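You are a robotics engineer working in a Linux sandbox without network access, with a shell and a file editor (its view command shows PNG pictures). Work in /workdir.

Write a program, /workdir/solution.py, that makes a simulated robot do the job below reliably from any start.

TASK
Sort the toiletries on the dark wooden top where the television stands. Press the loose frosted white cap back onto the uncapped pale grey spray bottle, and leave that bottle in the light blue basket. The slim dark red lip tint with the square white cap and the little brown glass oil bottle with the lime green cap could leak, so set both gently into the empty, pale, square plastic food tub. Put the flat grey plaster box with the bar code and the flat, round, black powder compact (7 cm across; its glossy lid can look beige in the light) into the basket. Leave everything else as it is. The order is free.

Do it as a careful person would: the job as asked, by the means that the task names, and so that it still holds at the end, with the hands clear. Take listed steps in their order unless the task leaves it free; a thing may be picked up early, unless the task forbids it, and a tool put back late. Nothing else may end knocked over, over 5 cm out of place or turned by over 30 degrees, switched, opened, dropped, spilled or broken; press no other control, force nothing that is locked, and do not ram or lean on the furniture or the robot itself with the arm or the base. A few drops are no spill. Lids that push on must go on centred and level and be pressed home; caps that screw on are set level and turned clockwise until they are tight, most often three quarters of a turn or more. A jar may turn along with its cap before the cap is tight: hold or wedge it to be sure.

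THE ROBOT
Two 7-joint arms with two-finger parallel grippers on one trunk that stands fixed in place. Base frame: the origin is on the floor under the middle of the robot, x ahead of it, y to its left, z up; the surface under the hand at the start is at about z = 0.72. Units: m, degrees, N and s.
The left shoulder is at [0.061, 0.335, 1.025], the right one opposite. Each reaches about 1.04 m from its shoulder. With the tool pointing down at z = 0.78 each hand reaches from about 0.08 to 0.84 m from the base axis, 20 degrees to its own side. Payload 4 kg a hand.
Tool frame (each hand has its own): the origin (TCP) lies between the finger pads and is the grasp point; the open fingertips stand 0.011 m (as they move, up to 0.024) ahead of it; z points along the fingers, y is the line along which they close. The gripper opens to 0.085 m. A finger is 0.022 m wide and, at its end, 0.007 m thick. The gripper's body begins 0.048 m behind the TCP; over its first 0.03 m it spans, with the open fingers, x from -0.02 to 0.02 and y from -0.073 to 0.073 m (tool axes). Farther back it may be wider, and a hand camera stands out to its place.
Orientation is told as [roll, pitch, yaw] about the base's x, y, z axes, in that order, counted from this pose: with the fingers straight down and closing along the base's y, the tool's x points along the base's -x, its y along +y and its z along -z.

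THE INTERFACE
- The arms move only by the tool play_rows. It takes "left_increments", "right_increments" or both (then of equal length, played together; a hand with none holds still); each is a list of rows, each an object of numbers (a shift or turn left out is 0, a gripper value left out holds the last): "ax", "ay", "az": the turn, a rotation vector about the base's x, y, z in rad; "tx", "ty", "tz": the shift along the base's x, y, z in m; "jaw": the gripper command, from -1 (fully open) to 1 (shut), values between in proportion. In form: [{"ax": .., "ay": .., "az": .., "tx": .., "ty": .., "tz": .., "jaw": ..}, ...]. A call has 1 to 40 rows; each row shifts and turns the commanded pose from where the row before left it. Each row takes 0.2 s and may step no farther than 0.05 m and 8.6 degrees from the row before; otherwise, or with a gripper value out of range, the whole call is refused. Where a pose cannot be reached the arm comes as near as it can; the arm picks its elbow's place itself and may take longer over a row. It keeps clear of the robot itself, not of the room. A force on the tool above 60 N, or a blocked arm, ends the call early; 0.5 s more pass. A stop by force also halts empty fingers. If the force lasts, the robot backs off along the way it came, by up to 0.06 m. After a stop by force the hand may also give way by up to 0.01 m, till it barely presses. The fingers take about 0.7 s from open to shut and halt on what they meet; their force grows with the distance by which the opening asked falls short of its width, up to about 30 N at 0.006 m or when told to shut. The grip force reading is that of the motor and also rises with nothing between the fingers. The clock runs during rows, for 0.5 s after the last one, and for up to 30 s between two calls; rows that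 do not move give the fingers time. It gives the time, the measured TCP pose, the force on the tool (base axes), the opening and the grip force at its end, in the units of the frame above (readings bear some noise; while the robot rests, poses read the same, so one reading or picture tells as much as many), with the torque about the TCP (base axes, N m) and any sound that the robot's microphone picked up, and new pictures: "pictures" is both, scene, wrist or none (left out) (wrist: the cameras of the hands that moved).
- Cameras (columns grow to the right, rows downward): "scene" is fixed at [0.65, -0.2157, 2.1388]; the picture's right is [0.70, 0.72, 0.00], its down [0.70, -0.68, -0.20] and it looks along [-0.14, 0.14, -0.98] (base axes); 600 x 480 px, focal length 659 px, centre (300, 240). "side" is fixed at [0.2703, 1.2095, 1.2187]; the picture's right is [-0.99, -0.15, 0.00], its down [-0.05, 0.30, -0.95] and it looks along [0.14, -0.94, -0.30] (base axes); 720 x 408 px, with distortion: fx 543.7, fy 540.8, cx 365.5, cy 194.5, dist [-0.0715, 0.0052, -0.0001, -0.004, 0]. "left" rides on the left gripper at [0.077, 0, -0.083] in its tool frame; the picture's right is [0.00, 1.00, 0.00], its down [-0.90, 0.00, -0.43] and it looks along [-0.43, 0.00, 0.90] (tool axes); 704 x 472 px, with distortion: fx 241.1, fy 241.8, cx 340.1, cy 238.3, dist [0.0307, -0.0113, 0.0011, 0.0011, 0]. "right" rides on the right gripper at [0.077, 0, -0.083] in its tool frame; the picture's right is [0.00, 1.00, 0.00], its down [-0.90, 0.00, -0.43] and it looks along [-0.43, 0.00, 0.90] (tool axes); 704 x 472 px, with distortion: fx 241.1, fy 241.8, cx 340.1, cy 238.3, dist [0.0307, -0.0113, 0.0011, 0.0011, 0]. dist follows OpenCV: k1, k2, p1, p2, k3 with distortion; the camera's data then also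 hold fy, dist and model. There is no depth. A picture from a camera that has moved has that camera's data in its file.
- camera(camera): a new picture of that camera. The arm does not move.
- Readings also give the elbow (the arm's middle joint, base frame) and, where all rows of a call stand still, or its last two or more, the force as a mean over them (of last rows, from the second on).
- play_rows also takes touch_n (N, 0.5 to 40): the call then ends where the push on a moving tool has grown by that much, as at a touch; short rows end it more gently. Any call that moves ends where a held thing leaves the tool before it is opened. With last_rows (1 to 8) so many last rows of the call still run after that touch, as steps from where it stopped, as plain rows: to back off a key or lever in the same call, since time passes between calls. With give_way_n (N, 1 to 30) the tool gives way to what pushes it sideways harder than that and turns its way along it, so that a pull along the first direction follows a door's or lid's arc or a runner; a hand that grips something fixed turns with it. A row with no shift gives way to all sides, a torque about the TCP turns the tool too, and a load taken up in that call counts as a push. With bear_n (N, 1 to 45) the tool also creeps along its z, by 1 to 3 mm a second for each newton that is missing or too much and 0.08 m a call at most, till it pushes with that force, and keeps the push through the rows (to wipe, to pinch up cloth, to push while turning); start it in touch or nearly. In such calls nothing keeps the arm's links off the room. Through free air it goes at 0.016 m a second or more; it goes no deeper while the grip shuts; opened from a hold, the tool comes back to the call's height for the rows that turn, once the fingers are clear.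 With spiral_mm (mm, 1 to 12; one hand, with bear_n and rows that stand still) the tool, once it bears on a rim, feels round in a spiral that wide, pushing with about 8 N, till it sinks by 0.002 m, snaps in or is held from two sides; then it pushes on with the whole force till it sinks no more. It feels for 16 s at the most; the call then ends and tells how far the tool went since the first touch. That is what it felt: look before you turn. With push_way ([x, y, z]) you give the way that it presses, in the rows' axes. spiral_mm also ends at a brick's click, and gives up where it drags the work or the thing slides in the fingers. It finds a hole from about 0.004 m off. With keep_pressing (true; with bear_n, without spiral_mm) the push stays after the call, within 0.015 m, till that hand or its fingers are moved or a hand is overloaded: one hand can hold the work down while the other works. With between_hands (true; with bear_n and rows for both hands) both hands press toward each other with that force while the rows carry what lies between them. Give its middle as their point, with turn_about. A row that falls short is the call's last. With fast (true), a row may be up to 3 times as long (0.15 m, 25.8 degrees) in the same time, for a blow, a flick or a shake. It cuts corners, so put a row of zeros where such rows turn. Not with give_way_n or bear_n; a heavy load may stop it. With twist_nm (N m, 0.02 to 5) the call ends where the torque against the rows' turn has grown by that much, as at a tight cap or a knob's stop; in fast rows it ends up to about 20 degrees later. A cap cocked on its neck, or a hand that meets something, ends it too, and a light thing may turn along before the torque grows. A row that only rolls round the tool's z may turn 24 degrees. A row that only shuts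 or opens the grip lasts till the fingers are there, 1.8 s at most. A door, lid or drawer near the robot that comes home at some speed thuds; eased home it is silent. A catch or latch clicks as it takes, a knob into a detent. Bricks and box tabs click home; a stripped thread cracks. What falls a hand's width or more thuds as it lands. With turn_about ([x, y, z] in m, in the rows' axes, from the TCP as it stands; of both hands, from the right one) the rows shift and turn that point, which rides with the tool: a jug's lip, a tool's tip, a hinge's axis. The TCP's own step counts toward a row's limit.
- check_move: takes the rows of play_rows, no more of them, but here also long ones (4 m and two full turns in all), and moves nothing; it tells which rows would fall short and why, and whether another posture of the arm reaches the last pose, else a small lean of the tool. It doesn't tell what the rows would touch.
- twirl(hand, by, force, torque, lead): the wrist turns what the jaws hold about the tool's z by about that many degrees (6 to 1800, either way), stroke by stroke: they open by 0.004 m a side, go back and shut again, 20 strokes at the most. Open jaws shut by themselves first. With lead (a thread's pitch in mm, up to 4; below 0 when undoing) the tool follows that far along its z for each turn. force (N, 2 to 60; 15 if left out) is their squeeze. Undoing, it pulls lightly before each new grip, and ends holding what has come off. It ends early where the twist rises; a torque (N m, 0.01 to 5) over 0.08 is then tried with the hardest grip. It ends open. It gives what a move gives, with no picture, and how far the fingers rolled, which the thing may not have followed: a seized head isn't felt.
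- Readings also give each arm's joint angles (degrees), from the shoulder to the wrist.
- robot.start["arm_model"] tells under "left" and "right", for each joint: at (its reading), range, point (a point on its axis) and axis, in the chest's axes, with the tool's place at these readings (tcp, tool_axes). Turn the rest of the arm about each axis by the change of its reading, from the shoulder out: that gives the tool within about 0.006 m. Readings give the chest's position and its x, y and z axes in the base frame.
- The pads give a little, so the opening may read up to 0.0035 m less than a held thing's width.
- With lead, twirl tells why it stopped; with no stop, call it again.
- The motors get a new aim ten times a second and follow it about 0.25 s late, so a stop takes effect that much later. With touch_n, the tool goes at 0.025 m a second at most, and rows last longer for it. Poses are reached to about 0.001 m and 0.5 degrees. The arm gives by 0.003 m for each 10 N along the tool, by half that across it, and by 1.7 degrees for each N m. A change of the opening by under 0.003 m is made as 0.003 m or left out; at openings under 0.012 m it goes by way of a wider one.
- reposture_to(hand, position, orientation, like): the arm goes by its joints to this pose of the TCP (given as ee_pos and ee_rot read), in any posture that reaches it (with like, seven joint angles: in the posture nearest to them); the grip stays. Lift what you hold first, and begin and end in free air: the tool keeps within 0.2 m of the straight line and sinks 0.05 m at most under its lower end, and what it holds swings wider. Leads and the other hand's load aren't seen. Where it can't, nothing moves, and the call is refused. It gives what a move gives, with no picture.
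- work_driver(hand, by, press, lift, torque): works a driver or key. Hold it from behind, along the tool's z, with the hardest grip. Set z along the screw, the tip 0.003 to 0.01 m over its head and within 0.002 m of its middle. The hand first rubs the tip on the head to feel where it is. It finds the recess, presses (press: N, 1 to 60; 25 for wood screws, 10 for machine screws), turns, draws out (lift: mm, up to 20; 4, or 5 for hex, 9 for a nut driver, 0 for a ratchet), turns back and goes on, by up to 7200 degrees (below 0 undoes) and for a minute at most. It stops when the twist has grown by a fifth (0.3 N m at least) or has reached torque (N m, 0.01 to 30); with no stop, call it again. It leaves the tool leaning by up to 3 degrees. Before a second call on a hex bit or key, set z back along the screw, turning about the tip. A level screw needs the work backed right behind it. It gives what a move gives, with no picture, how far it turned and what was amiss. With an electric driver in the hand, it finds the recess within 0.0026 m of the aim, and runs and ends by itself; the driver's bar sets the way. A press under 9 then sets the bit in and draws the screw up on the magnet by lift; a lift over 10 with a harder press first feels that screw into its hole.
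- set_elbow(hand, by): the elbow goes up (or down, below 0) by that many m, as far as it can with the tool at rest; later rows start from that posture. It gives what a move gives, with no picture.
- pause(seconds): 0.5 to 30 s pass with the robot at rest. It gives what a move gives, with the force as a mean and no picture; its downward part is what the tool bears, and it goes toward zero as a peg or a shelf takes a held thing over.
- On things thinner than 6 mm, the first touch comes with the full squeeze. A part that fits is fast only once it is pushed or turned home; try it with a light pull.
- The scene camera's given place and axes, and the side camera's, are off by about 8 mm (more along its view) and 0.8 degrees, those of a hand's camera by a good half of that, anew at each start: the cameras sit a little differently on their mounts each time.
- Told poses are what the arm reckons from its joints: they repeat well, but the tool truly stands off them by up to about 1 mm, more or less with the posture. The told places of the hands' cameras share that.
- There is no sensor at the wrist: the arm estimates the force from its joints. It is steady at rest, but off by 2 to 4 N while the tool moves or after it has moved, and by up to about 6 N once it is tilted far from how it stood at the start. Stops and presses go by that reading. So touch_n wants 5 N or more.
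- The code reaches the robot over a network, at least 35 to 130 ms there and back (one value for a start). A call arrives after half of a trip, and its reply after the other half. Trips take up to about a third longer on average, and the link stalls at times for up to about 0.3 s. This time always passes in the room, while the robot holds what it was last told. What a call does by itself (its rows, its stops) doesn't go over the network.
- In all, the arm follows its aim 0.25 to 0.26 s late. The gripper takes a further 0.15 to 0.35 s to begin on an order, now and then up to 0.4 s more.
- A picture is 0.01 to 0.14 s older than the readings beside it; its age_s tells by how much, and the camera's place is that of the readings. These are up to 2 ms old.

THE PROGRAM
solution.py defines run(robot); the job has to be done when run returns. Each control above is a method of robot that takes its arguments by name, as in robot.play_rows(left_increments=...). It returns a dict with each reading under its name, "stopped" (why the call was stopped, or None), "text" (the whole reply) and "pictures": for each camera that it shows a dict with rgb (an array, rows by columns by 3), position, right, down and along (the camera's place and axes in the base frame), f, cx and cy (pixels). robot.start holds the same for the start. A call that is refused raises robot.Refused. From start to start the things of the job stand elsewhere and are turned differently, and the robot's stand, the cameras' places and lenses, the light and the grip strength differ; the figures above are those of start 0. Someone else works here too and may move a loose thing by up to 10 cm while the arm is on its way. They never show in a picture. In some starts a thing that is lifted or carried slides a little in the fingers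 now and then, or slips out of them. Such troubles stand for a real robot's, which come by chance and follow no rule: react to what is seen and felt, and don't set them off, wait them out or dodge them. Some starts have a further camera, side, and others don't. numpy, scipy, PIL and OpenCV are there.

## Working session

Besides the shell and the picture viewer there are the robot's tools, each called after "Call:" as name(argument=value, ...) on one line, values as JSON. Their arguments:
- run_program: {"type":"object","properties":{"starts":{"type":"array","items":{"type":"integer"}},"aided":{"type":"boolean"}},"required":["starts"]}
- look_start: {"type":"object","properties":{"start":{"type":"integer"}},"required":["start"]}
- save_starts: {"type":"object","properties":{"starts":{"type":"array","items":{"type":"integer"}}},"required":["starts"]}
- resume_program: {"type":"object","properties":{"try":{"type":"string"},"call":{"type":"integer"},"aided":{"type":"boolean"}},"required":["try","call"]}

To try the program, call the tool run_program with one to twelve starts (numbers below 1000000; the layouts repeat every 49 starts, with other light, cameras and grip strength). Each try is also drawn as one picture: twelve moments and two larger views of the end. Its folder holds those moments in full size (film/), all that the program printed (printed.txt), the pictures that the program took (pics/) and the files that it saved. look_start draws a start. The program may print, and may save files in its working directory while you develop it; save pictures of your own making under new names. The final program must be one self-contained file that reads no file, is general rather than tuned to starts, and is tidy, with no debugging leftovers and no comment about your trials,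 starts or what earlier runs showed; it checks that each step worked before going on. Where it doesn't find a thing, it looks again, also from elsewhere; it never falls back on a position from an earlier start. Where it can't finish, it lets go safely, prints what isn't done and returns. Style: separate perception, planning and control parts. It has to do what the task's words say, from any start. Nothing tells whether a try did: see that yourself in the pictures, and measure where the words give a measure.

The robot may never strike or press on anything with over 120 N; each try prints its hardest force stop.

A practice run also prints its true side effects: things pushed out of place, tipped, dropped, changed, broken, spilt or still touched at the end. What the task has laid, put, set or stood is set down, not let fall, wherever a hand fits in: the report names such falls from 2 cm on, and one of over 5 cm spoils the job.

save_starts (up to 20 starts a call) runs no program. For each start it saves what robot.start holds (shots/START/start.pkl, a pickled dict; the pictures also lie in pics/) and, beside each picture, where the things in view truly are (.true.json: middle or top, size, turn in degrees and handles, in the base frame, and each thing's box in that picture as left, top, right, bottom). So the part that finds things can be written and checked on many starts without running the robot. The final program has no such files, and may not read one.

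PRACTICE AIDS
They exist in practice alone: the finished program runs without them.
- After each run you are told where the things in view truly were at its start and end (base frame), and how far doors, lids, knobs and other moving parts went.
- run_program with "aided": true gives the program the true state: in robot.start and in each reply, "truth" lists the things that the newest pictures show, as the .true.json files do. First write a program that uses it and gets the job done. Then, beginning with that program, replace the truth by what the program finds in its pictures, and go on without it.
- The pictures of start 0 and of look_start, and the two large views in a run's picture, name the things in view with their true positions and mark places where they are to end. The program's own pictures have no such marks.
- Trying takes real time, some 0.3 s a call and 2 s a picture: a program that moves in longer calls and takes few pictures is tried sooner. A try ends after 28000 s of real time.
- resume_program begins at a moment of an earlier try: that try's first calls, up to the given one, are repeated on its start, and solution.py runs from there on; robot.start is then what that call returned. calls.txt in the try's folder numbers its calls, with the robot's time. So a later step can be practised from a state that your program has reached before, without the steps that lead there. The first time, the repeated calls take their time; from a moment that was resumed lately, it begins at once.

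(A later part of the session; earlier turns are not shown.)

Call:
run_program(starts=[20,21,22,32,36,42,11,46], aided=true)

```text
start 20: the program ran to its end; ended at 185 s after 205 calls; force stops 0; side effects: face mist/cap is still touched; picture: runs/017_start20/film.png
truly, at the start (base frame, m): face mist bottle middle [0.623, -0.056, 0.779], turned -15.0 degrees; lip tint middle [0.71, 0.098, 0.757], turned -110.0 degrees; food box middle [0.914, 0.25, 0.745], turned 17.0 degrees; hair oil bottle middle [0.905, 0.113, 0.755], turned -135.0 degrees; powder compact middle [0.805, 0.147, 0.725], turned -81.0 degrees; plastic basket middle [0.667, 0.016, 0.774], turned -148.0 degrees; plaster box middle [0.432, -0.165, 0.729], turned -85.0 degrees; face mist bottle button middle [0.623, -0.056, 0.848], slid to -0.0 (shut 0.0, open 0.005); television middle [0.715, -0.241, 0.925], turned -135.0 degrees; pill box lid middle [0.477, -0.16, 0.732], turned to -0.0 degrees (shut 0.0, open 105.0); pill box middle [0.478, -0.16, 0.724], turned -157.0 degrees; body scrub tube middle [0.607, -0.012, 0.782], turned 144.0 degrees; paper slip middle [0.523, -0.122, 0.72], its own corners [[0.533, -0.072, 0.72], [0.476, -0.138, 0.72], [0.513, -0.171, 0.72], [0.571, -0.105, 0.72]], 100% lying open; face mist bottle cap middle [0.587, -0.148, 0.738], turned -135.0 degrees; battery pack middle [0.471, -0.248, 0.728], turned -131.0 degrees; day cream tube middle [0.603, 0.029, 0.78], turned 116.0 degrees
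truly, at the end (base frame, m): face mist bottle middle [0.624, -0.057, 0.779], turned -15.0 degrees; lip tint middle [0.71, 0.098, 0.757], turned -110.0 degrees; food box middle [0.914, 0.25, 0.745], turned 17.0 degrees; hair oil bottle middle [0.905, 0.113, 0.755], turned -135.0 degrees; powder compact middle [0.805, 0.147, 0.725], turned -81.0 degrees; plastic basket middle [0.667, 0.016, 0.774], turned -148.0 degrees; plaster box middle [0.432, -0.165, 0.729], turned -85.0 degrees; face mist bottle cap middle [0.626, -0.056, 0.853], turned 158.0 degrees; face mist bottle button middle [0.624, -0.057, 0.848], slid to -0.0 (shut 0.0, open 0.005); body scrub tube middle [0.607, -0.012, 0.782], turned 144.0 degrees; baby shoe middle [0.68, -0.001, 0.774]; day cream tube middle [0.603, 0.029, 0.78], turned 116.0 degrees; face wash tube middle [0.631, 0.048, 0.782], turned 95.0 degrees; face mask box middle [0.673, -0.007, 0.74], turned -148.0 degrees; day cream tube cap middle [0.603, 0.029, 0.732], turned 116.0 degrees; baby shoe middle [0.728, 0.033, 0.774]
truly, parts that move: face mist bottle button slides from 0 (shut) to 5 (open) mm: -0 at the start, -0 to -0 on the way, -0 at the end; pill box lid turns from 0 (shut) to 105 (open) degrees: -0 at the start, -0 to -0 on the way, -0 at the end; earbud case lid turns from 0 (shut) to 105 (open) degrees: -0 at the start, -0 to -0 on the way, -0 at the end; powder compact lid turns from 0 (shut) to 110 (open) degrees: -0 at the start, -0 to -0 on the way, -0 at the end; television power button slides from 0 (shut) to 2 (open) mm: -0 at the start, -0 to -0 on the way, -0 at the end; floss box lid turns from 0 (shut) to 105 (open) degrees: -0 at the start, -0 to -0 on the way, -0 at the end
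t=185 ["185.1 !! Trouble the cap does not go over the bottle's neck"]

start 21: the program ran to its end; ended at 196 s after 199 calls; force stops 0; side effects: lip tint/cap is still touched; picture: runs/017_start21/film.png
truly, at the start (base frame, m): face mist bottle middle [0.517, -0.091, 0.779], turned -15.0 degrees; lip tint middle [0.604, 0.062, 0.757], turned -110.0 degrees; food box middle [0.95, 0.207, 0.745], turned -110.0 degrees; hair oil bottle middle [0.799, 0.078, 0.755], turned -135.0 degrees; powder compact middle [0.718, 0.095, 0.725], turned 15.0 degrees; plastic basket middle [0.561, -0.019, 0.774], turned -148.0 degrees; plaster box middle [0.326, -0.201, 0.729], turned -85.0 degrees; television middle [0.609, -0.277, 0.925], turned -135.0 degrees; face mist bottle button middle [0.517, -0.091, 0.848], slid to -0.0 (shut 0.0, open 0.005); body scrub tube middle [0.5, -0.048, 0.782], turned 144.0 degrees; face mist bottle cap middle [0.481, -0.184, 0.738], turned -135.0 degrees; lip tint cap middle [0.604, 0.062, 0.803], turned -110.0 degrees; day cream tube middle [0.497, -0.006, 0.78], turned 116.0 degrees; pill box lid middle [0.371, -0.196, 0.732], turned to -0.0 degrees (shut 0.0, open 105.0); paper slip middle [0.417, -0.157, 0.72], its own corners [[0.427, -0.107, 0.72], [0.369, -0.174, 0.72], [0.407, -0.206, 0.72], [0.465, -0.14, 0.72]], 100% lying open; pill box middle [0.372, -0.196, 0.724], turned -157.0 degrees
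truly, at the end (base frame, m): face mist bottle middle [0.518, -0.091, 0.779], turned -15.0 degrees; lip tint middle [0.896, 0.214, 0.923], turned 150.0 degrees; food box middle [0.95, 0.207, 0.745], turned -110.0 degrees; hair oil bottle middle [0.933, 0.198, 0.758], turned -105.0 degrees; powder compact middle [0.718, 0.095, 0.725], turned 15.0 degrees; plastic basket middle [0.561, -0.019, 0.774], turned -148.0 degrees; plaster box middle [0.326, -0.201, 0.729], turned -85.0 degrees; lip tint cap middle [0.897, 0.214, 0.968], turned 150.0 degrees; lid middle [0.933, 0.198, 0.79], turned -105.0 degrees; toner cap middle [1.112, 0.21, 0.844], turned -85.0 degrees; toner bottle middle [1.112, 0.21, 0.79], turned -85.0 degrees; baby oil cap middle [1.136, 0.113, 0.837], turned -127.0 degrees; eye cream jar lid middle [1.091, 0.164, 0.762], turned -135.0 degrees; eye cream jar middle [1.091, 0.164, 0.745], turned -135.0 degrees; powder compact lid middle [0.719, 0.094, 0.735], turned to -0.0 degrees (shut 0.0, open 110.0); television power button middle [0.814, -0.008, 0.759], slid to -0.0 (shut 0.0, open 0.002)
truly, parts that move: face mist bottle button slides from 0 (shut) to 5 (open) mm: -0 at the start, -0 to -0 on the way, -0 at the end; pill box lid turns from 0 (shut) to 105 (open) degrees: -0 at the start, -0 to -0 on the way, -0 at the end; powder compact lid turns from 0 (shut) to 110 (open) degrees: -0 at the start, -0 to -0 on the way, -0 at the end; television power button slides from 0 (shut) to 2 (open) mm: -0 at the start, -0 to -0 on the way, -0 at the end; floss box lid turns from 0 (shut) to 105 (open) degrees: -0 at the start, -0 to -0 on the way, -0 at the end; earbud case lid turns from 0 (shut) to 105 (open) degrees: -0 at the start, -0 to -0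 on the way, -0 at the end
t=196 ['171.2 !! OutOfReach no free way for the left hand', '171.2 !! OutOfReach no free way for the left hand', '177.5 !! OutOfReach no free way for the left hand', '177.5 !! OutOfReach no free way for the left hand', '185.2 !! OutOfReach no free way for the left hand', '185.2 !! OutOfReach no free way for the left hand']

start 22: the program ran to its end; ended at 257 s after 251 calls; force stops 0; side effects: none; picture: runs/017_start22/film.png
truly, at the start (base frame, m): face mist bottle middle [0.482, -0.056, 0.779], turned -15.0 degrees; lip tint middle [0.569, 0.098, 0.757], turned -110.0 degrees; food box middle [0.758, 0.286, 0.745], turned -172.0 degrees; hair oil bottle middle [0.764, 0.113, 0.755], turned -135.0 degrees; powder compact middle [0.892, 0.204, 0.725], turned 125.0 degrees; plastic basket middle [0.526, 0.016, 0.774], turned -148.0 degrees; plaster box middle [0.291, -0.165, 0.729], turned -85.0 degrees; television middle [0.574, -0.241, 0.925], turned -135.0 degrees; face mist bottle button middle [0.482, -0.056, 0.848], slid to -0.0 (shut 0.0, open 0.005); body scrub tube middle [0.465, -0.012, 0.782], turned 144.0 degrees; face mist bottle cap middle [0.446, -0.148, 0.738], turned -135.0 degrees; day cream tube middle [0.462, 0.029, 0.78], turned 116.0 degrees; floss box lid middle [0.425, -0.235, 0.733], turned to -0.0 degrees (shut 0.0, open 105.0); baby shoe middle [0.539, -0.001, 0.774]; pill box lid middle [0.336, -0.16, 0.732], turned to -0.0 degrees (shut 0.0, open 105.0); paper slip middle [0.382, -0.122, 0.72], its own corners [[0.392, -0.072, 0.72], [0.334, -0.138, 0.72], [0.372, -0.171, 0.72], [0.43, -0.105, 0.72]], 100% lying open
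truly, at the end (base frame, m): face mist bottle middle [0.482, -0.056, 0.779], turned -15.0 degrees; lip tint middle [0.768, 0.301, 0.757], turned 10.0 degrees; food box middle [0.758, 0.286, 0.745], turned -172.0 degrees; hair oil bottle middle [0.747, 0.27, 0.758], turned -15.0 degrees; powder compact middle [0.573, 0.004, 0.802], turned 26.0 degrees; plastic basket middle [0.526, 0.016, 0.774], turned -148.0 degrees; plaster box middle [0.586, -0.006, 0.821], turned 35.0 degrees; face mist bottle button middle [0.482, -0.056, 0.848], slid to -0.0 (shut 0.0, open 0.005); face mist bottle cap middle [0.482, -0.056, 0.844], turned 5.0 degrees; body scrub tube middle [0.465, -0.012, 0.782], turned 144.0 degrees; day cream tube middle [0.462, 0.029, 0.78], turned 116.0 degrees; pill box lid middle [0.336, -0.16, 0.732], turned to -0.0 degrees (shut 0.0, open 105.0); pill box middle [0.336, -0.161, 0.724], turned -157.0 degrees; paper slip middle [0.382, -0.122, 0.72], its own corners [[0.392, -0.072, 0.72], [0.334, -0.138, 0.72], [0.372, -0.171, 0.72], [0.43, -0.105, 0.72]], 100% lying open; face wash tube middle [0.49, 0.048, 0.782], turned 95.0 degrees; television middle [0.574, -0.241, 0.925], turned -135.0 degrees
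truly, parts that move: face mist bottle button slides from 0 (shut) to 5 (open) mm: -0 at the start, -0 to -0 on the way, -0 at the end; floss box lid turns from 0 (shut) to 105 (open) degrees: -0 at the start, -0 to -0 on the way, -0 at the end; pill box lid turns from 0 (shut) to 105 (open) degrees: -0 at the start, -0 to -0 on the way, -0 at the end; television power button slides from 0 (shut) to 2 (open) mm: -0 at the start, -0 to -0 on the way, -0 at the end; powder compact lid turns from 0 (shut) to 110 (open) degrees: -0 at the start, -0 to -0 on the way, -0 at the end
t=257 ['110.6 !! OutOfReach the left arm cannot follow the path', '183.2 !! OutOfReach no free way for the left hand']

start 32: the program ran to its end; ended at 95 s after 118 calls; force stops 0; side effects: face mist/cap is still touched; picture: runs/017_start32/film.png
truly, at the start (base frame, m): face mist bottle middle [0.517, -0.091, 0.779], turned -15.0 degrees; lip tint middle [0.604, 0.062, 0.757], turned -110.0 degrees; food box middle [0.972, 0.245, 0.745], turned 63.0 degrees; hair oil bottle middle [0.799, 0.078, 0.755], turned -135.0 degrees; powder compact middle [0.778, 0.187, 0.725], turned -172.0 degrees; plastic basket middle [0.561, -0.019, 0.774], turned -148.0 degrees; plaster box middle [0.326, -0.201, 0.729], turned -85.0 degrees; television middle [0.609, -0.277, 0.925], turned -135.0 degrees; face mist bottle button middle [0.517, -0.091, 0.848], slid to -0.0 (shut 0.0, open 0.005); lip tint cap middle [0.604, 0.062, 0.803], turned -110.0 degrees; face wash tube middle [0.525, 0.012, 0.782], turned 95.0 degrees; day cream tube middle [0.497, -0.006, 0.78], turned 116.0 degrees; body scrub tube middle [0.5, -0.048, 0.782], turned 144.0 degrees; face mist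 bottle cap middle [0.481, -0.184, 0.738], turned -135.0 degrees; pill box lid middle [0.371, -0.196, 0.732], turned to -0.0 degrees (shut 0.0, open 105.0); floss box lid middle [0.461, -0.271, 0.733], turned to -0.0 degrees (shut 0.0, open 105.0)
truly, at the end (base frame, m): face mist bottle middle [0.517, -0.091, 0.779], turned -15.0 degrees; lip tint middle [0.604, 0.062, 0.757], turned -110.0 degrees; food box middle [0.972, 0.245, 0.745], turned 63.0 degrees; hair oil bottle middle [0.799, 0.078, 0.755], turned -135.0 degrees; powder compact middle [0.778, 0.187, 0.725], turned -172.0 degrees; plastic basket middle [0.561, -0.019, 0.774], turned -148.0 degrees; plaster box middle [0.326, -0.201, 0.729], turned -85.0 degrees; face mist bottle cap middle [0.424, -0.152, 0.92], turned 35.0 degrees; face mist bottle button middle [0.517, -0.091, 0.848], slid to -0.0 (shut 0.0, open 0.005); body scrub tube middle [0.5, -0.048, 0.782], turned 144.0 degrees; television middle [0.609, -0.277, 0.925], turned -135.0 degrees; paper slip middle [0.417, -0.157, 0.72], its own corners [[0.427, -0.107, 0.72], [0.369, -0.174, 0.72], [0.407, -0.206, 0.72], [0.465, -0.14, 0.72]], 100% lying open; pill box lid middle [0.371, -0.196, 0.732], turned to -0.0 degrees (shut 0.0, open 105.0); pill box middle [0.372, -0.196, 0.724], turned -157.0 degrees; day cream tube middle [0.497, -0.006, 0.78], turned 116.0 degrees; floss box lid middle [0.461, -0.271, 0.733], turned to -0.0 degrees (shut 0.0, open 105.0)
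truly, parts that move: face mist bottle button slides from 0 (shut) to 5 (open) mm: -0 at the start, -0 to -0 on the way, -0 at the end; pill box lid turns from 0 (shut) to 105 (open) degrees: -0 at the start, -0 to -0 on the way, -0 at the end; floss box lid turns from 0 (shut) to 105 (open) degrees: -0 at the start, -0 to -0 on the way, -0 at the end; powder compact lid turns from 0 (shut) to 110 (open) degrees: -0 at the start, -0 to -0 on the way, -0 at the end; television power button slides from 0 (shut) to 2 (open) mm: -0 at the start, -0 to -0 on the way, -0 at the end; earbud case lid turns from 0 (shut) to 105 (open) degrees: -0 at the start, -0 to -0 on the way, -0 at the end
t=95 [' 94.8 !! Trouble the spray bottle keeps moving']

start 36: the program ran to its end; ended at 67 s after 59 calls; force stops 0; side effects: none; picture: runs/017_start36/film.png
truly, at the start (base frame, m): face mist bottle middle [0.588, -0.021, 0.779], turned -15.0 degrees; food box middle [0.96, 0.221, 0.745], turned 126.0 degrees; hair oil bottle middle [0.87, 0.149, 0.755], turned -135.0 degrees; powder compact middle [0.773, 0.206, 0.725], turned -84.0 degrees; plastic basket middle [0.632, 0.052, 0.774], turned -148.0 degrees; plaster box middle [0.397, -0.13, 0.729], turned -85.0 degrees; face mist bottle button middle [0.588, -0.021, 0.848], slid to -0.0 (shut 0.0, open 0.005); television middle [0.68, -0.206, 0.925], turned -135.0 degrees; day cream tube middle [0.568, 0.065, 0.78], turned 116.0 degrees; face wash tube middle [0.596, 0.083, 0.782], turned 95.0 degrees; pill box lid middle [0.442, -0.125, 0.732], turned to -0.0 degrees (shut 0.0, open 105.0); lip tint cap middle [0.675, 0.133, 0.803], turned -110.0 degrees; body scrub tube middle [0.571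, 0.023, 0.782], turned 144.0 degrees; pill box middle [0.442, -0.125, 0.724], turned -157.0 degrees; paper slip middle [0.488, -0.086, 0.72], its own corners [[0.498, -0.037, 0.72], [0.44, -0.103, 0.72], [0.478, -0.136, 0.72], [0.536, -0.069, 0.72]], 100% lying open; face mist bottle cap middle [0.552, -0.113, 0.738], turned -135.0 degrees
truly, at the end (base frame, m): face mist bottle middle [0.588, -0.021, 0.779], turned -15.0 degrees; food box middle [0.96, 0.221, 0.745], turned 126.0 degrees; hair oil bottle middle [0.87, 0.149, 0.755], turned -135.0 degrees; powder compact middle [0.773, 0.206, 0.725], turned -84.0 degrees; plastic basket middle [0.632, 0.052, 0.774], turned -148.0 degrees; plaster box middle [0.397, -0.13, 0.729], turned -85.0 degrees; pill box lid middle [0.442, -0.125, 0.732], turned to -0.0 degrees (shut 0.0, open 105.0); pill box middle [0.442, -0.125, 0.724], turned -157.0 degrees; battery pack middle [0.436, -0.212, 0.728], turned -131.0 degrees; coat button middle [0.409, -0.298, 0.722], turned -135.0 degrees
truly, parts that move: face mist bottle button slides from 0 (shut) to 5 (open) mm: -0 at the start, -0 to -0 on the way, -0 at the end; pill box lid turns from 0 (shut) to 105 (open) degrees: -0 at the start, -0 to -0 on the way, -0 at the end
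, line 1434, in spots_for
    return tub_spots(self.room, thing)
  File "solution.py", line 1125, in tub_spots
    places = room.things[TUB].apply(0.019 * way(np.arange(45.0, 360, 90)) + FLOOR * UP)
             ~~~~~~~~~~~^^^^^
KeyError: Thing(name='tub', top=(0.092, 0.092, 0.02), height=0.05, looks=<function <lambda> at 0x7f8c3f2b9580>, rim=0.003, girth=0.0, grips=(), play=0.008, squeeze=0.008)

t=66 [' 65.9 !! OutOfReach no free way for the left hand']

start 42: the program ran to its end; ended at 217 s after 226 calls; force stops 0; side effects: plaster box is still touched; picture: runs/017_start42/film.png
truly, at the start (base frame, m): face mist bottle middle [0.517, -0.092, 0.779], turned -15.0 degrees; lip tint middle [0.604, 0.062, 0.757], turned -110.0 degrees; food box middle [0.855, 0.326, 0.745], turned -88.0 degrees; hair oil bottle middle [0.799, 0.078, 0.755], turned -135.0 degrees; powder compact middle [0.904, 0.155, 0.725], turned -3.0 degrees; plastic basket middle [0.561, -0.019, 0.774], turned -148.0 degrees; plaster box middle [0.326, -0.201, 0.729], turned -85.0 degrees; face mist bottle button middle [0.517, -0.092, 0.848], slid to -0.0 (shut 0.0, open 0.005); television middle [0.609, -0.277, 0.925], turned -135.0 degrees; body scrub tube middle [0.5, -0.048, 0.782], turned 144.0 degrees; day cream tube middle [0.497, -0.006, 0.78], turned 116.0 degrees; face wash tube middle [0.525, 0.012, 0.782], turned 95.0 degrees; baby shoe middle [0.574, -0.036, 0.774]; face mist bottle cap middle [0.481, -0.184, 0.738], turned -135.0 degrees; lip tint cap middle [0.604, 0.062, 0.803], turned -110.0 degrees; paper slip middle [0.417, -0.157, 0.72], its own corners [[0.427, -0.107, 0.72], [0.369, -0.174, 0.72], [0.407, -0.207, 0.72], [0.465, -0.14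, 0.72]], 100% lying open
truly, at the end (base frame, m): face mist bottle middle [0.517, -0.092, 0.779], turned -15.0 degrees; lip tint middle [0.868, 0.34, 0.757], turned 0.0 degrees; food box middle [0.855, 0.326, 0.745], turned -88.0 degrees; hair oil bottle middle [0.842, 0.313, 0.758], turned -115.0 degrees; powder compact middle [0.611, -0.036, 0.8], turned -40.0 degrees; plastic basket middle [0.561, -0.019, 0.774], turned -148.0 degrees; plaster box middle [0.326, -0.201, 0.729], turned -85.0 degrees; pill box lid middle [0.371, -0.196, 0.732], turned to -0.0 degrees (shut 0.0, open 105.0); pill box middle [0.372, -0.196, 0.724], turned -157.0 degrees; battery pack middle [0.365, -0.283, 0.728], turned -131.0 degrees; paper slip middle [0.417, -0.157, 0.72], its own corners [[0.427, -0.107, 0.72], [0.369, -0.174, 0.72], [0.407, -0.207, 0.72], [0.465, -0.14, 0.72]], 100% lying open; eraser middle [0.427, -0.264, 0.724], turned -130.0 degrees; hair pin middle [0.39, -0.326, 0.723], turned -139.0 degrees; clear pin tray middle [0.396, -0.33, 0.726], turned -133.0 degrees; floss box lid middle [0.461, -0.271, 0.733], turned to -0.0 degrees (shut 0.0, open 105.0); hair pin middle [0.414, -0.322, 0.723], turned -129.0 degrees
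truly, parts that move: face mist bottle button slides from 0 (shut) to 5 (open) mm: -0 at the start, -0 to -0 on the way, -0 at the end; pill box lid turns from 0 (shut) to 105 (open) degrees: -0 at the start, -0 to -0 on the way, -0 at the end; television power button slides from 0 (shut) to 2 (open) mm: -0 at the start, -0 to -0 on the way, -0 at the end; powder compact lid turns from 0 (shut) to 110 (open) degrees: -0 at the start, -0 to -0 on the way, -0 at the end; floss box lid turns from 0 (shut) to 105 (open) degrees: -0 at the start, -0 to -0 on the way, -0 at the end; earbud case lid turns from 0 (shut) to 105 (open) degrees: -0 at the start, -0 to -0 on the way, -0 at the end
t=216 [' 81.1 !! OutOfReach no room for the right hand', '113.9 !! OutOfReach no free way for the right hand', '113.9 !! OutOfReach no free way for the right hand', '113.9 !! OutOfReach no free way for the right hand', '113.9 !! OutOfReach no free way for the right hand', '113.9 !! OutOfReach no free way for the right hand']

start 11: the program ran to its end; ended at 224 s after 235 calls; force stops 0; side effects: none; picture: runs/017_start11/film.png
truly, at the start (base frame, m): face mist bottle middle [0.481, 0.401, 0.779], turned 30.0 degrees; lip tint middle [0.433, 0.571, 0.757], turned -65.0 degrees; food box middle [0.57, 0.879, 0.745], turned -58.0 degrees; hair oil bottle middle [0.56, 0.72, 0.755], turned -90.0 degrees; powder compact middle [0.448, 0.711, 0.725], turned 154.0 degrees; plastic basket middle [0.461, 0.483, 0.774], turned -103.0 degrees; plaster box middle [0.423, 0.188, 0.729], turned -40.0 degrees; face mist bottle button middle [0.481, 0.401, 0.848], slid to -0.0 (shut 0.0, open 0.005); day cream tube middle [0.406, 0.447, 0.78], turned 161.0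 degrees; lip tint cap middle [0.433, 0.571, 0.803], turned -65.0 degrees; face wash tube middle [0.413, 0.48, 0.782], turned 140.0 degrees; battery pack middle [0.508, 0.158, 0.728], turned -86.0 degrees; body scrub tube middle [0.438, 0.42, 0.782], turned -171.0 degrees; coat button middle [0.55, 0.079, 0.722], turned -90.0 degrees; earbud case lid middle [0.597, 0.046, 0.738], turned to -0.0 degrees (shut 0.0, open 105.0); finger ring middle [0.559, 0.107, 0.723], turned -90.0 degrees
truly, at the end (base frame, m): face mist bottle middle [0.481, 0.401, 0.779], turned 30.0 degrees; lip tint middle [0.433, 0.571, 0.757], turned -65.0 degrees; food box middle [0.57, 0.879, 0.745], turned -58.0 degrees; hair oil bottle middle [0.552, 0.883, 0.758], turned -60.0 degrees; powder compact middle [0.508, 0.508, 0.799], turned 30.0 degrees; plastic basket middle [0.461, 0.483, 0.774], turned -103.0 degrees; plaster box middle [0.517, 0.495, 0.82], turned 77.0 degrees; lip tint cap middle [0.433, 0.571, 0.803], turned -65.0 degrees; face mist bottle button middle [0.481, 0.401, 0.848], slid to -0.0 (shut 0.0, open 0.005); face mist bottle cap middle [0.481, 0.401, 0.843], turned -90.0 degrees; face wash tube middle [0.413, 0.48, 0.782], turned 140.0 degrees; day cream tube middle [0.406, 0.447, 0.78], turned 161.0 degrees; powder compact lid middle [0.512, 0.507, 0.809], turned to -0.0 degrees (shut 0.0, open 110.0); body scrub tube middle [0.438, 0.42, 0.782], turned -171.0 degrees; baby shoe middle [0.48, 0.481, 0.774]; baby shoe middle [0.489, 0.539, 0.774]
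truly, parts that move: face mist bottle button slides from 0 (shut) to 5 (open) mm: -0 at the start, -0 to -0 on the way, -0 at the end; earbud case lid turns from 0 (shut) to 105 (open) degrees: -0 at the start, -0 to -0 on the way, -0 at the end; pill box lid turns from 0 (shut) to 105 (open) degrees: -0 at the start, -0 to -0 on the way, -0 at the end; floss box lid turns from 0 (shut) to 105 (open) degrees: -0 at the start, -0 to -0 on the way, -0 at the end; powder compact lid turns from 0 (shut) to 110 (open) degrees: -0 at the start, -0 to -0 on the way, -0 at the end; television power button slides from 0 (shut) to 2 (open) mm: -0 at the start, -0 to -0 on the way, -0 at the end
t=224 ['167.3 !! Trouble no way to take and place the lip tint']

start 46: the program ran to its end; ended at 61 s after 56 calls; force stops 0; side effects: none; picture: runs/017_start46/film.png
truly, at the start (base frame, m): face mist bottle middle [0.58, -0.199, 0.779], turned 30.0 degrees; lip tint middle [0.533, -0.029, 0.757], turned -65.0 degrees; food box middle [0.622, 0.41, 0.745], turned 125.0 degrees; hair oil bottle middle [0.66, 0.12, 0.755], turned -90.0 degrees; powder compact middle [0.573, 0.151, 0.725], turned 143.0 degrees; plastic basket middle [0.56, -0.117, 0.774], turned -103.0 degrees; plaster box middle [0.522, -0.412, 0.729], turned -40.0 degrees; face mist bottle button middle [0.58, -0.199, 0.848], slid to -0.0 (shut 0.0, open 0.005); day cream tube middle [0.506, -0.153, 0.78], turned 161.0 degrees; face wash tube middle [0.512, -0.12, 0.782], turned 140.0 degrees; body scrub tube middle [0.538, -0.18, 0.782], turned -171.0 degrees; lip tint cap middle [0.533, -0.029, 0.803], turned -65.0 degrees; baby shoe middle [0.582, -0.12, 0.774]; baby shoe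 middle [0.591, -0.062, 0.774]; television middle [0.776, -0.265, 0.925], turned -90.0 degrees; powder compact lid middle [0.573, 0.151, 0.735], turned to -0.0 degrees (shut 0.0, open 110.0)
truly, at the end (base frame, m): face mist bottle middle [0.58, -0.199, 0.779], turned 30.0 degrees; lip tint middle [0.533, -0.029, 0.757], turned -65.0 degrees; food box middle [0.622, 0.41, 0.745], turned 125.0 degrees; hair oil bottle middle [0.66, 0.12, 0.755], turned -90.0 degrees; powder compact middle [0.573, 0.151, 0.725], turned 143.0 degrees; plastic basket middle [0.56, -0.117, 0.774], turned -103.0 degrees; plaster box middle [0.522, -0.412, 0.729], turned -40.0 degrees; coat button middle [0.65, -0.521, 0.722], turned -90.0 degrees; battery pack middle [0.608, -0.442, 0.728], turned -86.0 degrees; earbud case lid middle [0.697, -0.554, 0.738], turned to -0.0 degrees (shut 0.0, open 105.0); finger ring middle [0.658, -0.493, 0.723], turned -90.0 degrees; earbud case middle [0.697, -0.554, 0.727], turned -86.0 degrees; hair pin middle [0.656, -0.455, 0.723], turned -94.0 degrees; balm jar lid middle [0.708, -0.498, 0.744], turned -90.0 degrees; pill box lid middle [0.551, -0.376, 0.732], turned to -0.0 degrees (shut 0.0, open 105.0); clear pin tray middle [0.663, -0.453, 0.726], turned -88.0 degrees
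truly, parts that move: face mist bottle button slides from 0 (shut) to 5 (open) mm: -0 at the start, -0 to -0 on the way, -0 at the end; powder compact lid turns from 0 (shut) to 110 (open) degrees: -0 at the start, -0 to -0 on the way, -0 at the end; pill box lid turns from 0 (shut) to 105 (open) degrees: -0 at the start, -0 to -0 on the way, -0 at the end; television power button slides from 0 (shut) to 2 (open) mm: -0 at the start, -0 to -0 on the way, -0 at the end; floss box lid turns from 0 (shut) to 105 (open) degrees: -0 at the start, -0 to -0 on the way, -0 at the end; earbud case lid turns from 0 (shut) to 105 (open) degrees: -0 at the start, -0 to -0 on the way, -0 at the end
                    ~~~~~~~~~~~~~~^^^^^^^
  File "solution.py", line 1432, in spots_for
    return Spots(self.room.things[BOTTLE].p[None] + CAP_SEAT * UP, np.zeros(1))
                 ~~~~~~~~~~~~~~~~^^^^^^^^
KeyError: Thing(name='spray bottle', top=(0.0205, 0.0205, 0.01025), height=0.1325, looks=<function plain_white at 0x7f09d8405300>, rim=0.0, girth=0.039, grips=(), play=0.008, squeeze=0.008)

t=60 []
```

```bash
cd /workdir && echo == 20; head -24 runs/017_start20/log.txt | cut -c1-150; echo == 32; cat runs/017_start32/log.txt | cut -c1-150; echo == 36; head -10 runs/017_start36/log.txt | cut -c1-150; echo == 46; head -8 runs/017_start46/log.txt | cut -c1-150
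```

```text
== 20
 41.5 search basket err [0.8, -0.5, 0.0] tilt 0
 41.5 search tub err [0.5, 0.2, 0.0] tilt 0
 41.5 search spray bottle err [0.8, -1.0, 0.0] tilt None
 41.5 search cap err [0.8, -0.9, 0.0] tilt 0
 41.5 search lip tint err [0.4, -1.0, 0.0] tilt 0
 41.5 search oil bottle err [1.0, -0.6, 2.0] tilt 0
 41.5 search plaster box err [1.0, -1.1, 0.3] tilt 0
 41.5 search powder compact err [0.9, -1.1, 0.5] tilt 0
 70.3 confirm#18 cap True 1.00 1.00 err [1.1, -0.1, 0.0] tilt 0
 75.5   lower 0.7875 False l [0.5853, -0.1492, 0.7882] h20 l16 q[15, 63, -75] F[1.1, -1.9, 1.0] o0.0545/0
 75.5 confirm#19 cap True 1.00 1.00 err [1.2, 0.1, 0.0] tilt 0
 77.8   lower 0.7600 False l [0.5853, -0.1488, 0.7601] h20 l16 q[15, 60, -76] F[1.4, -1.0, 1.2] o0.0545/0
 77.8 confirm#20 cap True 0.98 1.00 err [1.2, -0.0, 0.0] tilt 0
 79.7   grip l [0.5853, -0.1488, 0.7604] h20 l16 q[15, 60, -76] F[1.3, -0.9, 1.4] o0.0367/12
 79.7 confirm#21 cap True 1.00 1.00 err [1.2, 0.3, 0.0] tilt 0
 79.7   tool frame [-8.3, -0.3, 39.7] [-8.3, -0.0, 39.4]
 84.3   in hand#22 err [1.1, -1.4, 0.8] tilt 0
 84.3 confirm#22 spray bottle True 0.97 1.00 err [1.3, -0.8, 0.0] tilt None
 92.1   lower 0.8791 False l [0.6227, -0.0549, 0.8789] h-50 l16 q[19, 52, 6] F[-0.6, -0.7, 0.9] o0.0385/17
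 95.0   lower 0.8611 True l [0.6224, -0.0548, 0.8753] h-50 l16 q[19, 51, 6] F[-1.4, -0.2, 0.6] o0.0385/16
100.6   lower 0.8611 True l [0.624, -0.0548, 0.8753] h-49 l16 q[19, 51, 5] F[-1.0, -0.9, -0.7] o0.0385/16
103.7   lower 0.8611 True l [0.6247, -0.0539, 0.8755] h-50 l16 q[19, 52, 6] F[-0.7, -2.6, 0.1] o0.0385/16
109.6   lower 0.8611 True l [0.6219, -0.0536, 0.8755] h-49 l16 q[19, 52, 5] F[-1.2, -0.2, -1.1] o0.0385/16
115.2   lower 0.8611 True l [0.6211, -0.0548, 0.8753] h-49 l16 q[19, 51, 6] F[-0.8, -0.6, 0.1] o0.0385/17
== 32
 42.8 search basket err [0.1, 0.2, 0.0] tilt 0
 42.8 search tub err [-0.6, 0.1, 0.0] tilt 0
 42.8 search spray bottle err [0.6, -0.4, -0.0] tilt None
 42.8 search cap err [0.5, 0.6, -0.0] tilt 0
 42.8 search lip tint err [-0.0, 0.9, 0.0] tilt 0
 42.8 search oil bottle err [-0.3, 0.3, 2.0] tilt 0
 42.8 search plaster box err [0.6, 0.2, 0.3] tilt 0
 42.8 search powder compact err [-0.6, 0.2, 0.5] tilt 0
 63.8 confirm#17 cap True 1.00 1.00 err [-0.6, -1.4, -0.0] tilt 0
 67.3   lower 0.7875 False r [0.4807, -0.1855, 0.7882] h-100 l0 q[0, 35, -119] F[-0.3, -0.5, 0.3] o0.0545/0
 67.3 confirm#18 cap True 1.00 1.00 err [-0.7, -1.6, -0.0] tilt 0
 69.6   lower 0.7600 False r [0.4802, -0.1858, 0.7598] h-100 l0 q[0, 31, -118] F[0.0, 0.1, -0.4] o0.0545/0
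 69.6 confirm#19 cap True 0.97 1.00 err [-1.1, -1.9, -0.0] tilt 0
 71.6   grip r [0.4804, -0.1858, 0.7604] h-100 l0 q[0, 31, -118] F[0.0, 0.0, -0.2] o0.0365/12
 71.6 confirm#20 cap True 0.98 1.00 err [-0.9, -2.1, -0.0] tilt 0
 71.6   tool frame [0.2, 0.3, 40.4] [0.1, 0.0, 39.8]
 77.8   in hand#21 err [-0.1, 2.1, -3.2] tilt 0
 77.8 confirm#21 spray bottle False 0.34 1.00 err [-2.4, 0.7, -0.0] tilt None
 78.7   in hand#22 err [1.0, 2.3, -3.0] tilt 0
 79.7   in hand#23 err [1.2, 1.5, -3.0] tilt 0
 81.0   in hand#24 err [0.0, 1.7, -2.8] tilt 0
 81.0 search spray bottle err [-0.3, 1.6, -0.0] tilt None
 82.3   in hand#25 err [0.3, 2.4, -3.1] tilt 0
 82.3 confirm#25 spray bottle False 0.35 1.00 err [-2.4, 0.5, -0.0] tilt None
 83.2   in hand#26 err [0.7, 2.3, -3.1] tilt 0
 84.3   in hand#27 err [0.6, 2.8, -3.3] tilt 0
 85.6   in hand#28 err [1.0, 1.7, -2.7] tilt 0
 85.6 search spray bottle err [0.0, 1.3, -0.0] tilt None
 86.9   in hand#29 err [0.5, 1.9, -7.4] tilt 0
 86.9 confirm#29 spray bottle False 0.37 1.00 err [-1.9, 1.1, -0.0] tilt None
 87.8   in hand#30 err [0.2, 1.9, -8.0] tilt 0
 88.9   in hand#31 err [0.8, 2.3, -7.6] tilt 0
 90.2   in hand#32 err [0.6, 1.6, -7.7] tilt 0
 90.2 search spray bottle err [-0.3, 1.5, -0.0] tilt None
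 91.5   in hand#33 err [1.0, 2.3, -12.1] tilt 0
 91.5 confirm#33 spray bottle False 0.45 1.00 err [0.1, 1.8, -0.0] tilt None
 92.4   in hand#34 err [0.6, 2.1, -12.9] tilt 0
 93.5   in hand#35 err [0.1, 2.4, -12.7] tilt 0
 94.8   in hand#36 err [0.5, 2.4, -12.8] tilt 0
 94.8 search spray bottle err [-0.2, 1.7, -0.0] tilt None
 94.8 !! Trouble the spray bottle keeps moving
== 36
 46.5 search basket err [1.4, -0.5, 0.0] tilt 0
 46.5 search tub False
 46.5 search spray bottle err [0.7, 0.7, -0.0] tilt None
 46.5 search cap err [0.5, 0.7, -0.0] tilt 0
 46.5 search lip tint err [0.4, 0.6, -0.0] tilt 0
 46.5 search oil bottle False
 46.5 search plaster box err [0.9, -0.6, 0.3] tilt 0
 46.5 search powder compact False
 65.9 !! OutOfReach no free way for the left hand
 65.9 Traceback (most recent call last):
== 46
 60.4 search basket False
 60.4 search tub err [0.8, -0.0, 0.0] tilt 0
 60.4 search spray bottle False
 60.4 search cap False
 60.4 search lip tint False
 60.4 search oil bottle err [-0.1, -1.1, 2.0] tilt 0
 60.4 search plaster box False
 60.4 search powder compact err [0.2, -1.0, 0.5] tilt 0
```

```bash
cd /workdir && python -m dev.pic runs/017_start32 20 21 29 33; cat runs/017_start32/printed.txt; tail -42 runs/017_start32/calls.txt | tr '\n' ';'
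```

```text
t=95 [' 94.8 !! Trouble the spray bottle keeps moving']
77 79.7 s play_rows;78 79.8 s camera;79 79.9 s check_move;80 81.0 s play_rows;81 81.1 s camera;82 81.2 s check_move;83 82.3 s play_rows;84 82.4 s camera;85 82.5 s check_move;86 83.2 s play_rows;87 83.3 s camera;88 83.4 s check_move;89 84.3 s play_rows;90 84.4 s camera;91 84.4 s check_move;92 85.6 s play_rows;93 85.6 s camera;94 85.8 s check_move;95 86.9 s play_rows;96 86.9 s camera;97 87.0 s check_move;98 87.8 s play_rows;99 87.8 s camera;100 87.9 s check_move;101 88.9 s play_rows;102 88.9 s camera;103 89.0 s check_move;104 90.2 s play_rows;105 90.2 s camera;106 90.3 s check_move;107 91.5 s play_rows;108 91.5 s camera;109 91.6 s check_move;110 92.4 s play_rows;111 92.4 s camera;112 92.5 s check_move;113 93.5 s play_rows;114 93.5 s camera;115 93.6 s check_move;116 94.8 s play_rows;117 94.8 s camera;118 95.0 s camera;
```

View /workdir/pics/m.png

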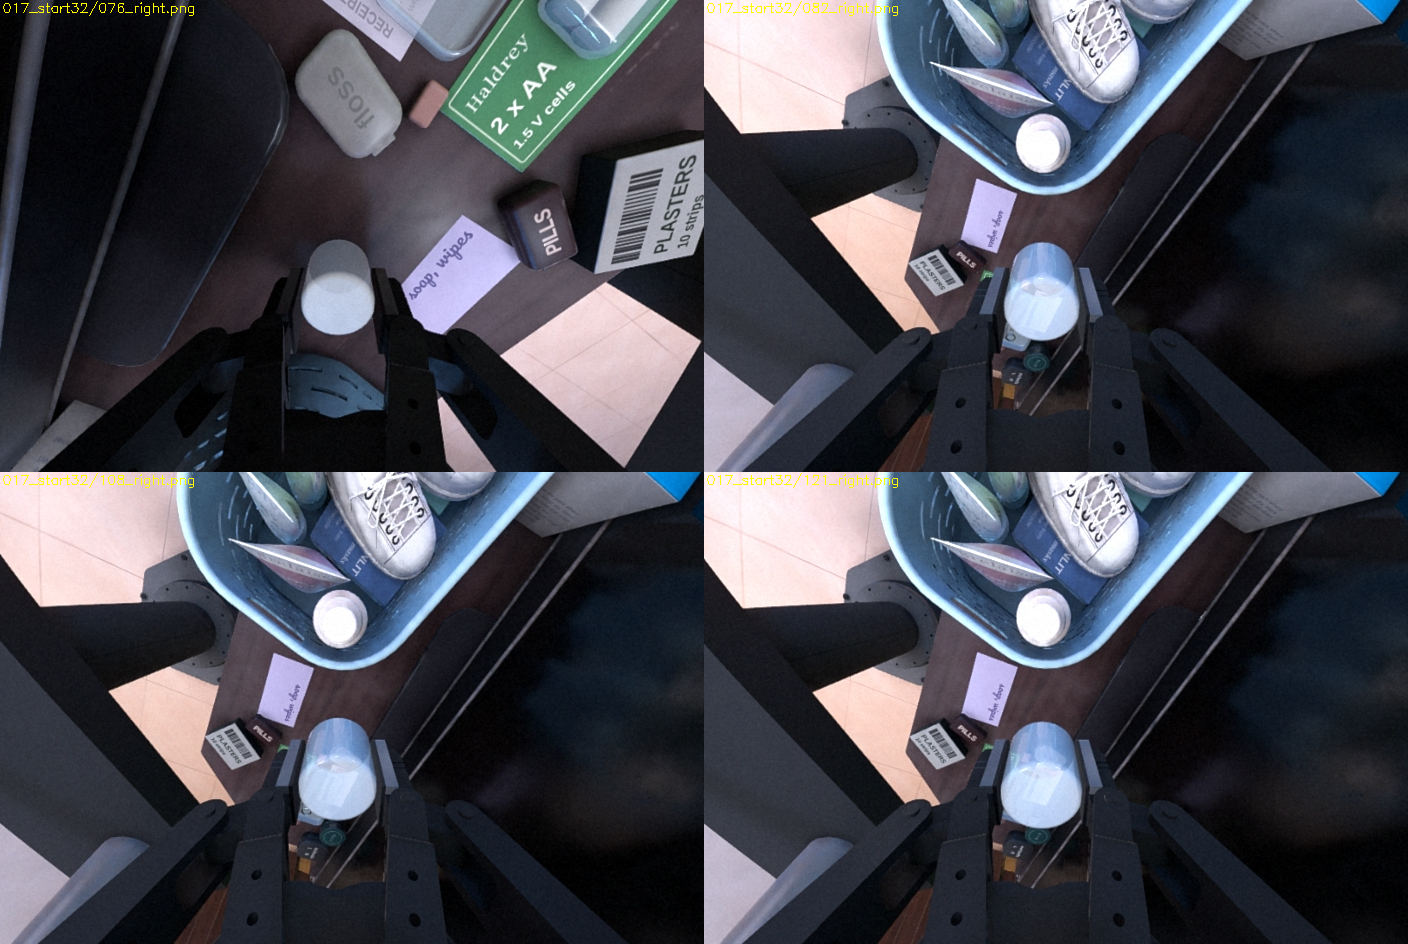

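```bash
cd /workdir && tail -n +20 runs/017_start20/log.txt | awk '{print $1,$6,$7,$8,$12,$13,$14}' | tr '\n' ';'; ls runs/017_start20/film; grep -c "lower 0.86[01]" runs/017_*/log.txt; grep -h "in hand#2[0-3]\|spray bottle True" runs/017_start{21,22,42,11}/log.txt
```

```text
95.0 [0.6224, -0.0548, 0.8753] 51, 6] F[-1.4,;100.6 [0.624, -0.0548, 0.8753] 51, 5] F[-1.0,;103.7 [0.6247, -0.0539, 0.8755] 52, 6] F[-0.7,;109.6 [0.6219, -0.0536, 0.8755] 52, 5] F[-1.2,;115.2 [0.6211, -0.0548, 0.8753] 51, 6] F[-0.8,;120.8 [0.6225, -0.0555, 0.8751] 52, 7] F[0.3,;125.6 [0.6237, -0.056, 0.8746] 52, 6] F[-0.6,;131.0 [0.6243, -0.0552, 0.8752] 51, 6] F[0.1,;136.7 [0.6249, -0.054, 0.8754] 51, 7] F[0.1,;142.2 [0.6244, -0.0529, 0.8754] 51, 6] F[-0.1,;144.6 [0.6222, -0.0512, 0.8756] 51, 7] F[0.2,;150.2 [0.6212, -0.0528, 0.8755] 51, 6] F[-0.4,;155.9 [0.6201, -0.0532, 0.8753] 51, 6] F[-0.1,;161.4 [0.6209, -0.0548, 0.8755] 52, 6] F[-0.4,;167.0 [0.6203, -0.0565, 0.8753] 51, 6] F[1.2,;171.6 [0.6217, -0.0574, 0.8754] 51, 6] F[0.6,;177.3 [0.6232, -0.0573, 0.8751] 52, 7] F[1.1,;182.8 [0.6238, -0.0573, 0.8751] 52, 7] F[1.3,;185.1 [0.6252, -0.0559, 0.8753] 52, 7] F[-0.4,;185.1 does not go neck  ;00_0s.png
01_14s.png
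02_33s.png
03_60s.png
04_75s.png
05_87s.png
06_104s.png
07_116s.png
08_129s.png
09_145s.png
10_170s.png
11_185s.png
runs/017_start11/log.txt:7
runs/017_start20/log.txt:19
runs/017_start21/log.txt:1
runs/017_start22/log.txt:3
runs/017_start32/log.txt:0
runs/017_start36/log.txt:0
runs/017_start42/log.txt:1
runs/017_start46/log.txt:0
 84.3   in hand#21 err [0.5, -0.4, 0.5] tilt 0
 84.3 confirm#21 spray bottle True 0.99 1.00 err [0.8, 0.3, -0.0] tilt None
 84.8   in hand#20 err [1.0, 1.6, 0.7] tilt 0
 84.8 confirm#20 spray bottle True 0.72 1.00 err [-0.3, 1.6, 0.0] tilt None
 79.0   in hand#21 err [0.7, 1.6, 0.7] tilt 0
 80.0   in hand#22 err [0.4, 1.8, 0.2] tilt 0
 81.1   in hand#23 err [0.8, 1.4, 0.0] tilt 0
 82.4 confirm#24 spray bottle True 0.79 1.00 err [0.4, 2.4, 0.0] tilt None
 84.2   in hand#21 err [1.7, -2.2, 0.4] tilt 0
 84.2 confirm#21 spray bottle True 0.99 1.00 err [0.3, -1.1, -0.0] tilt None
```

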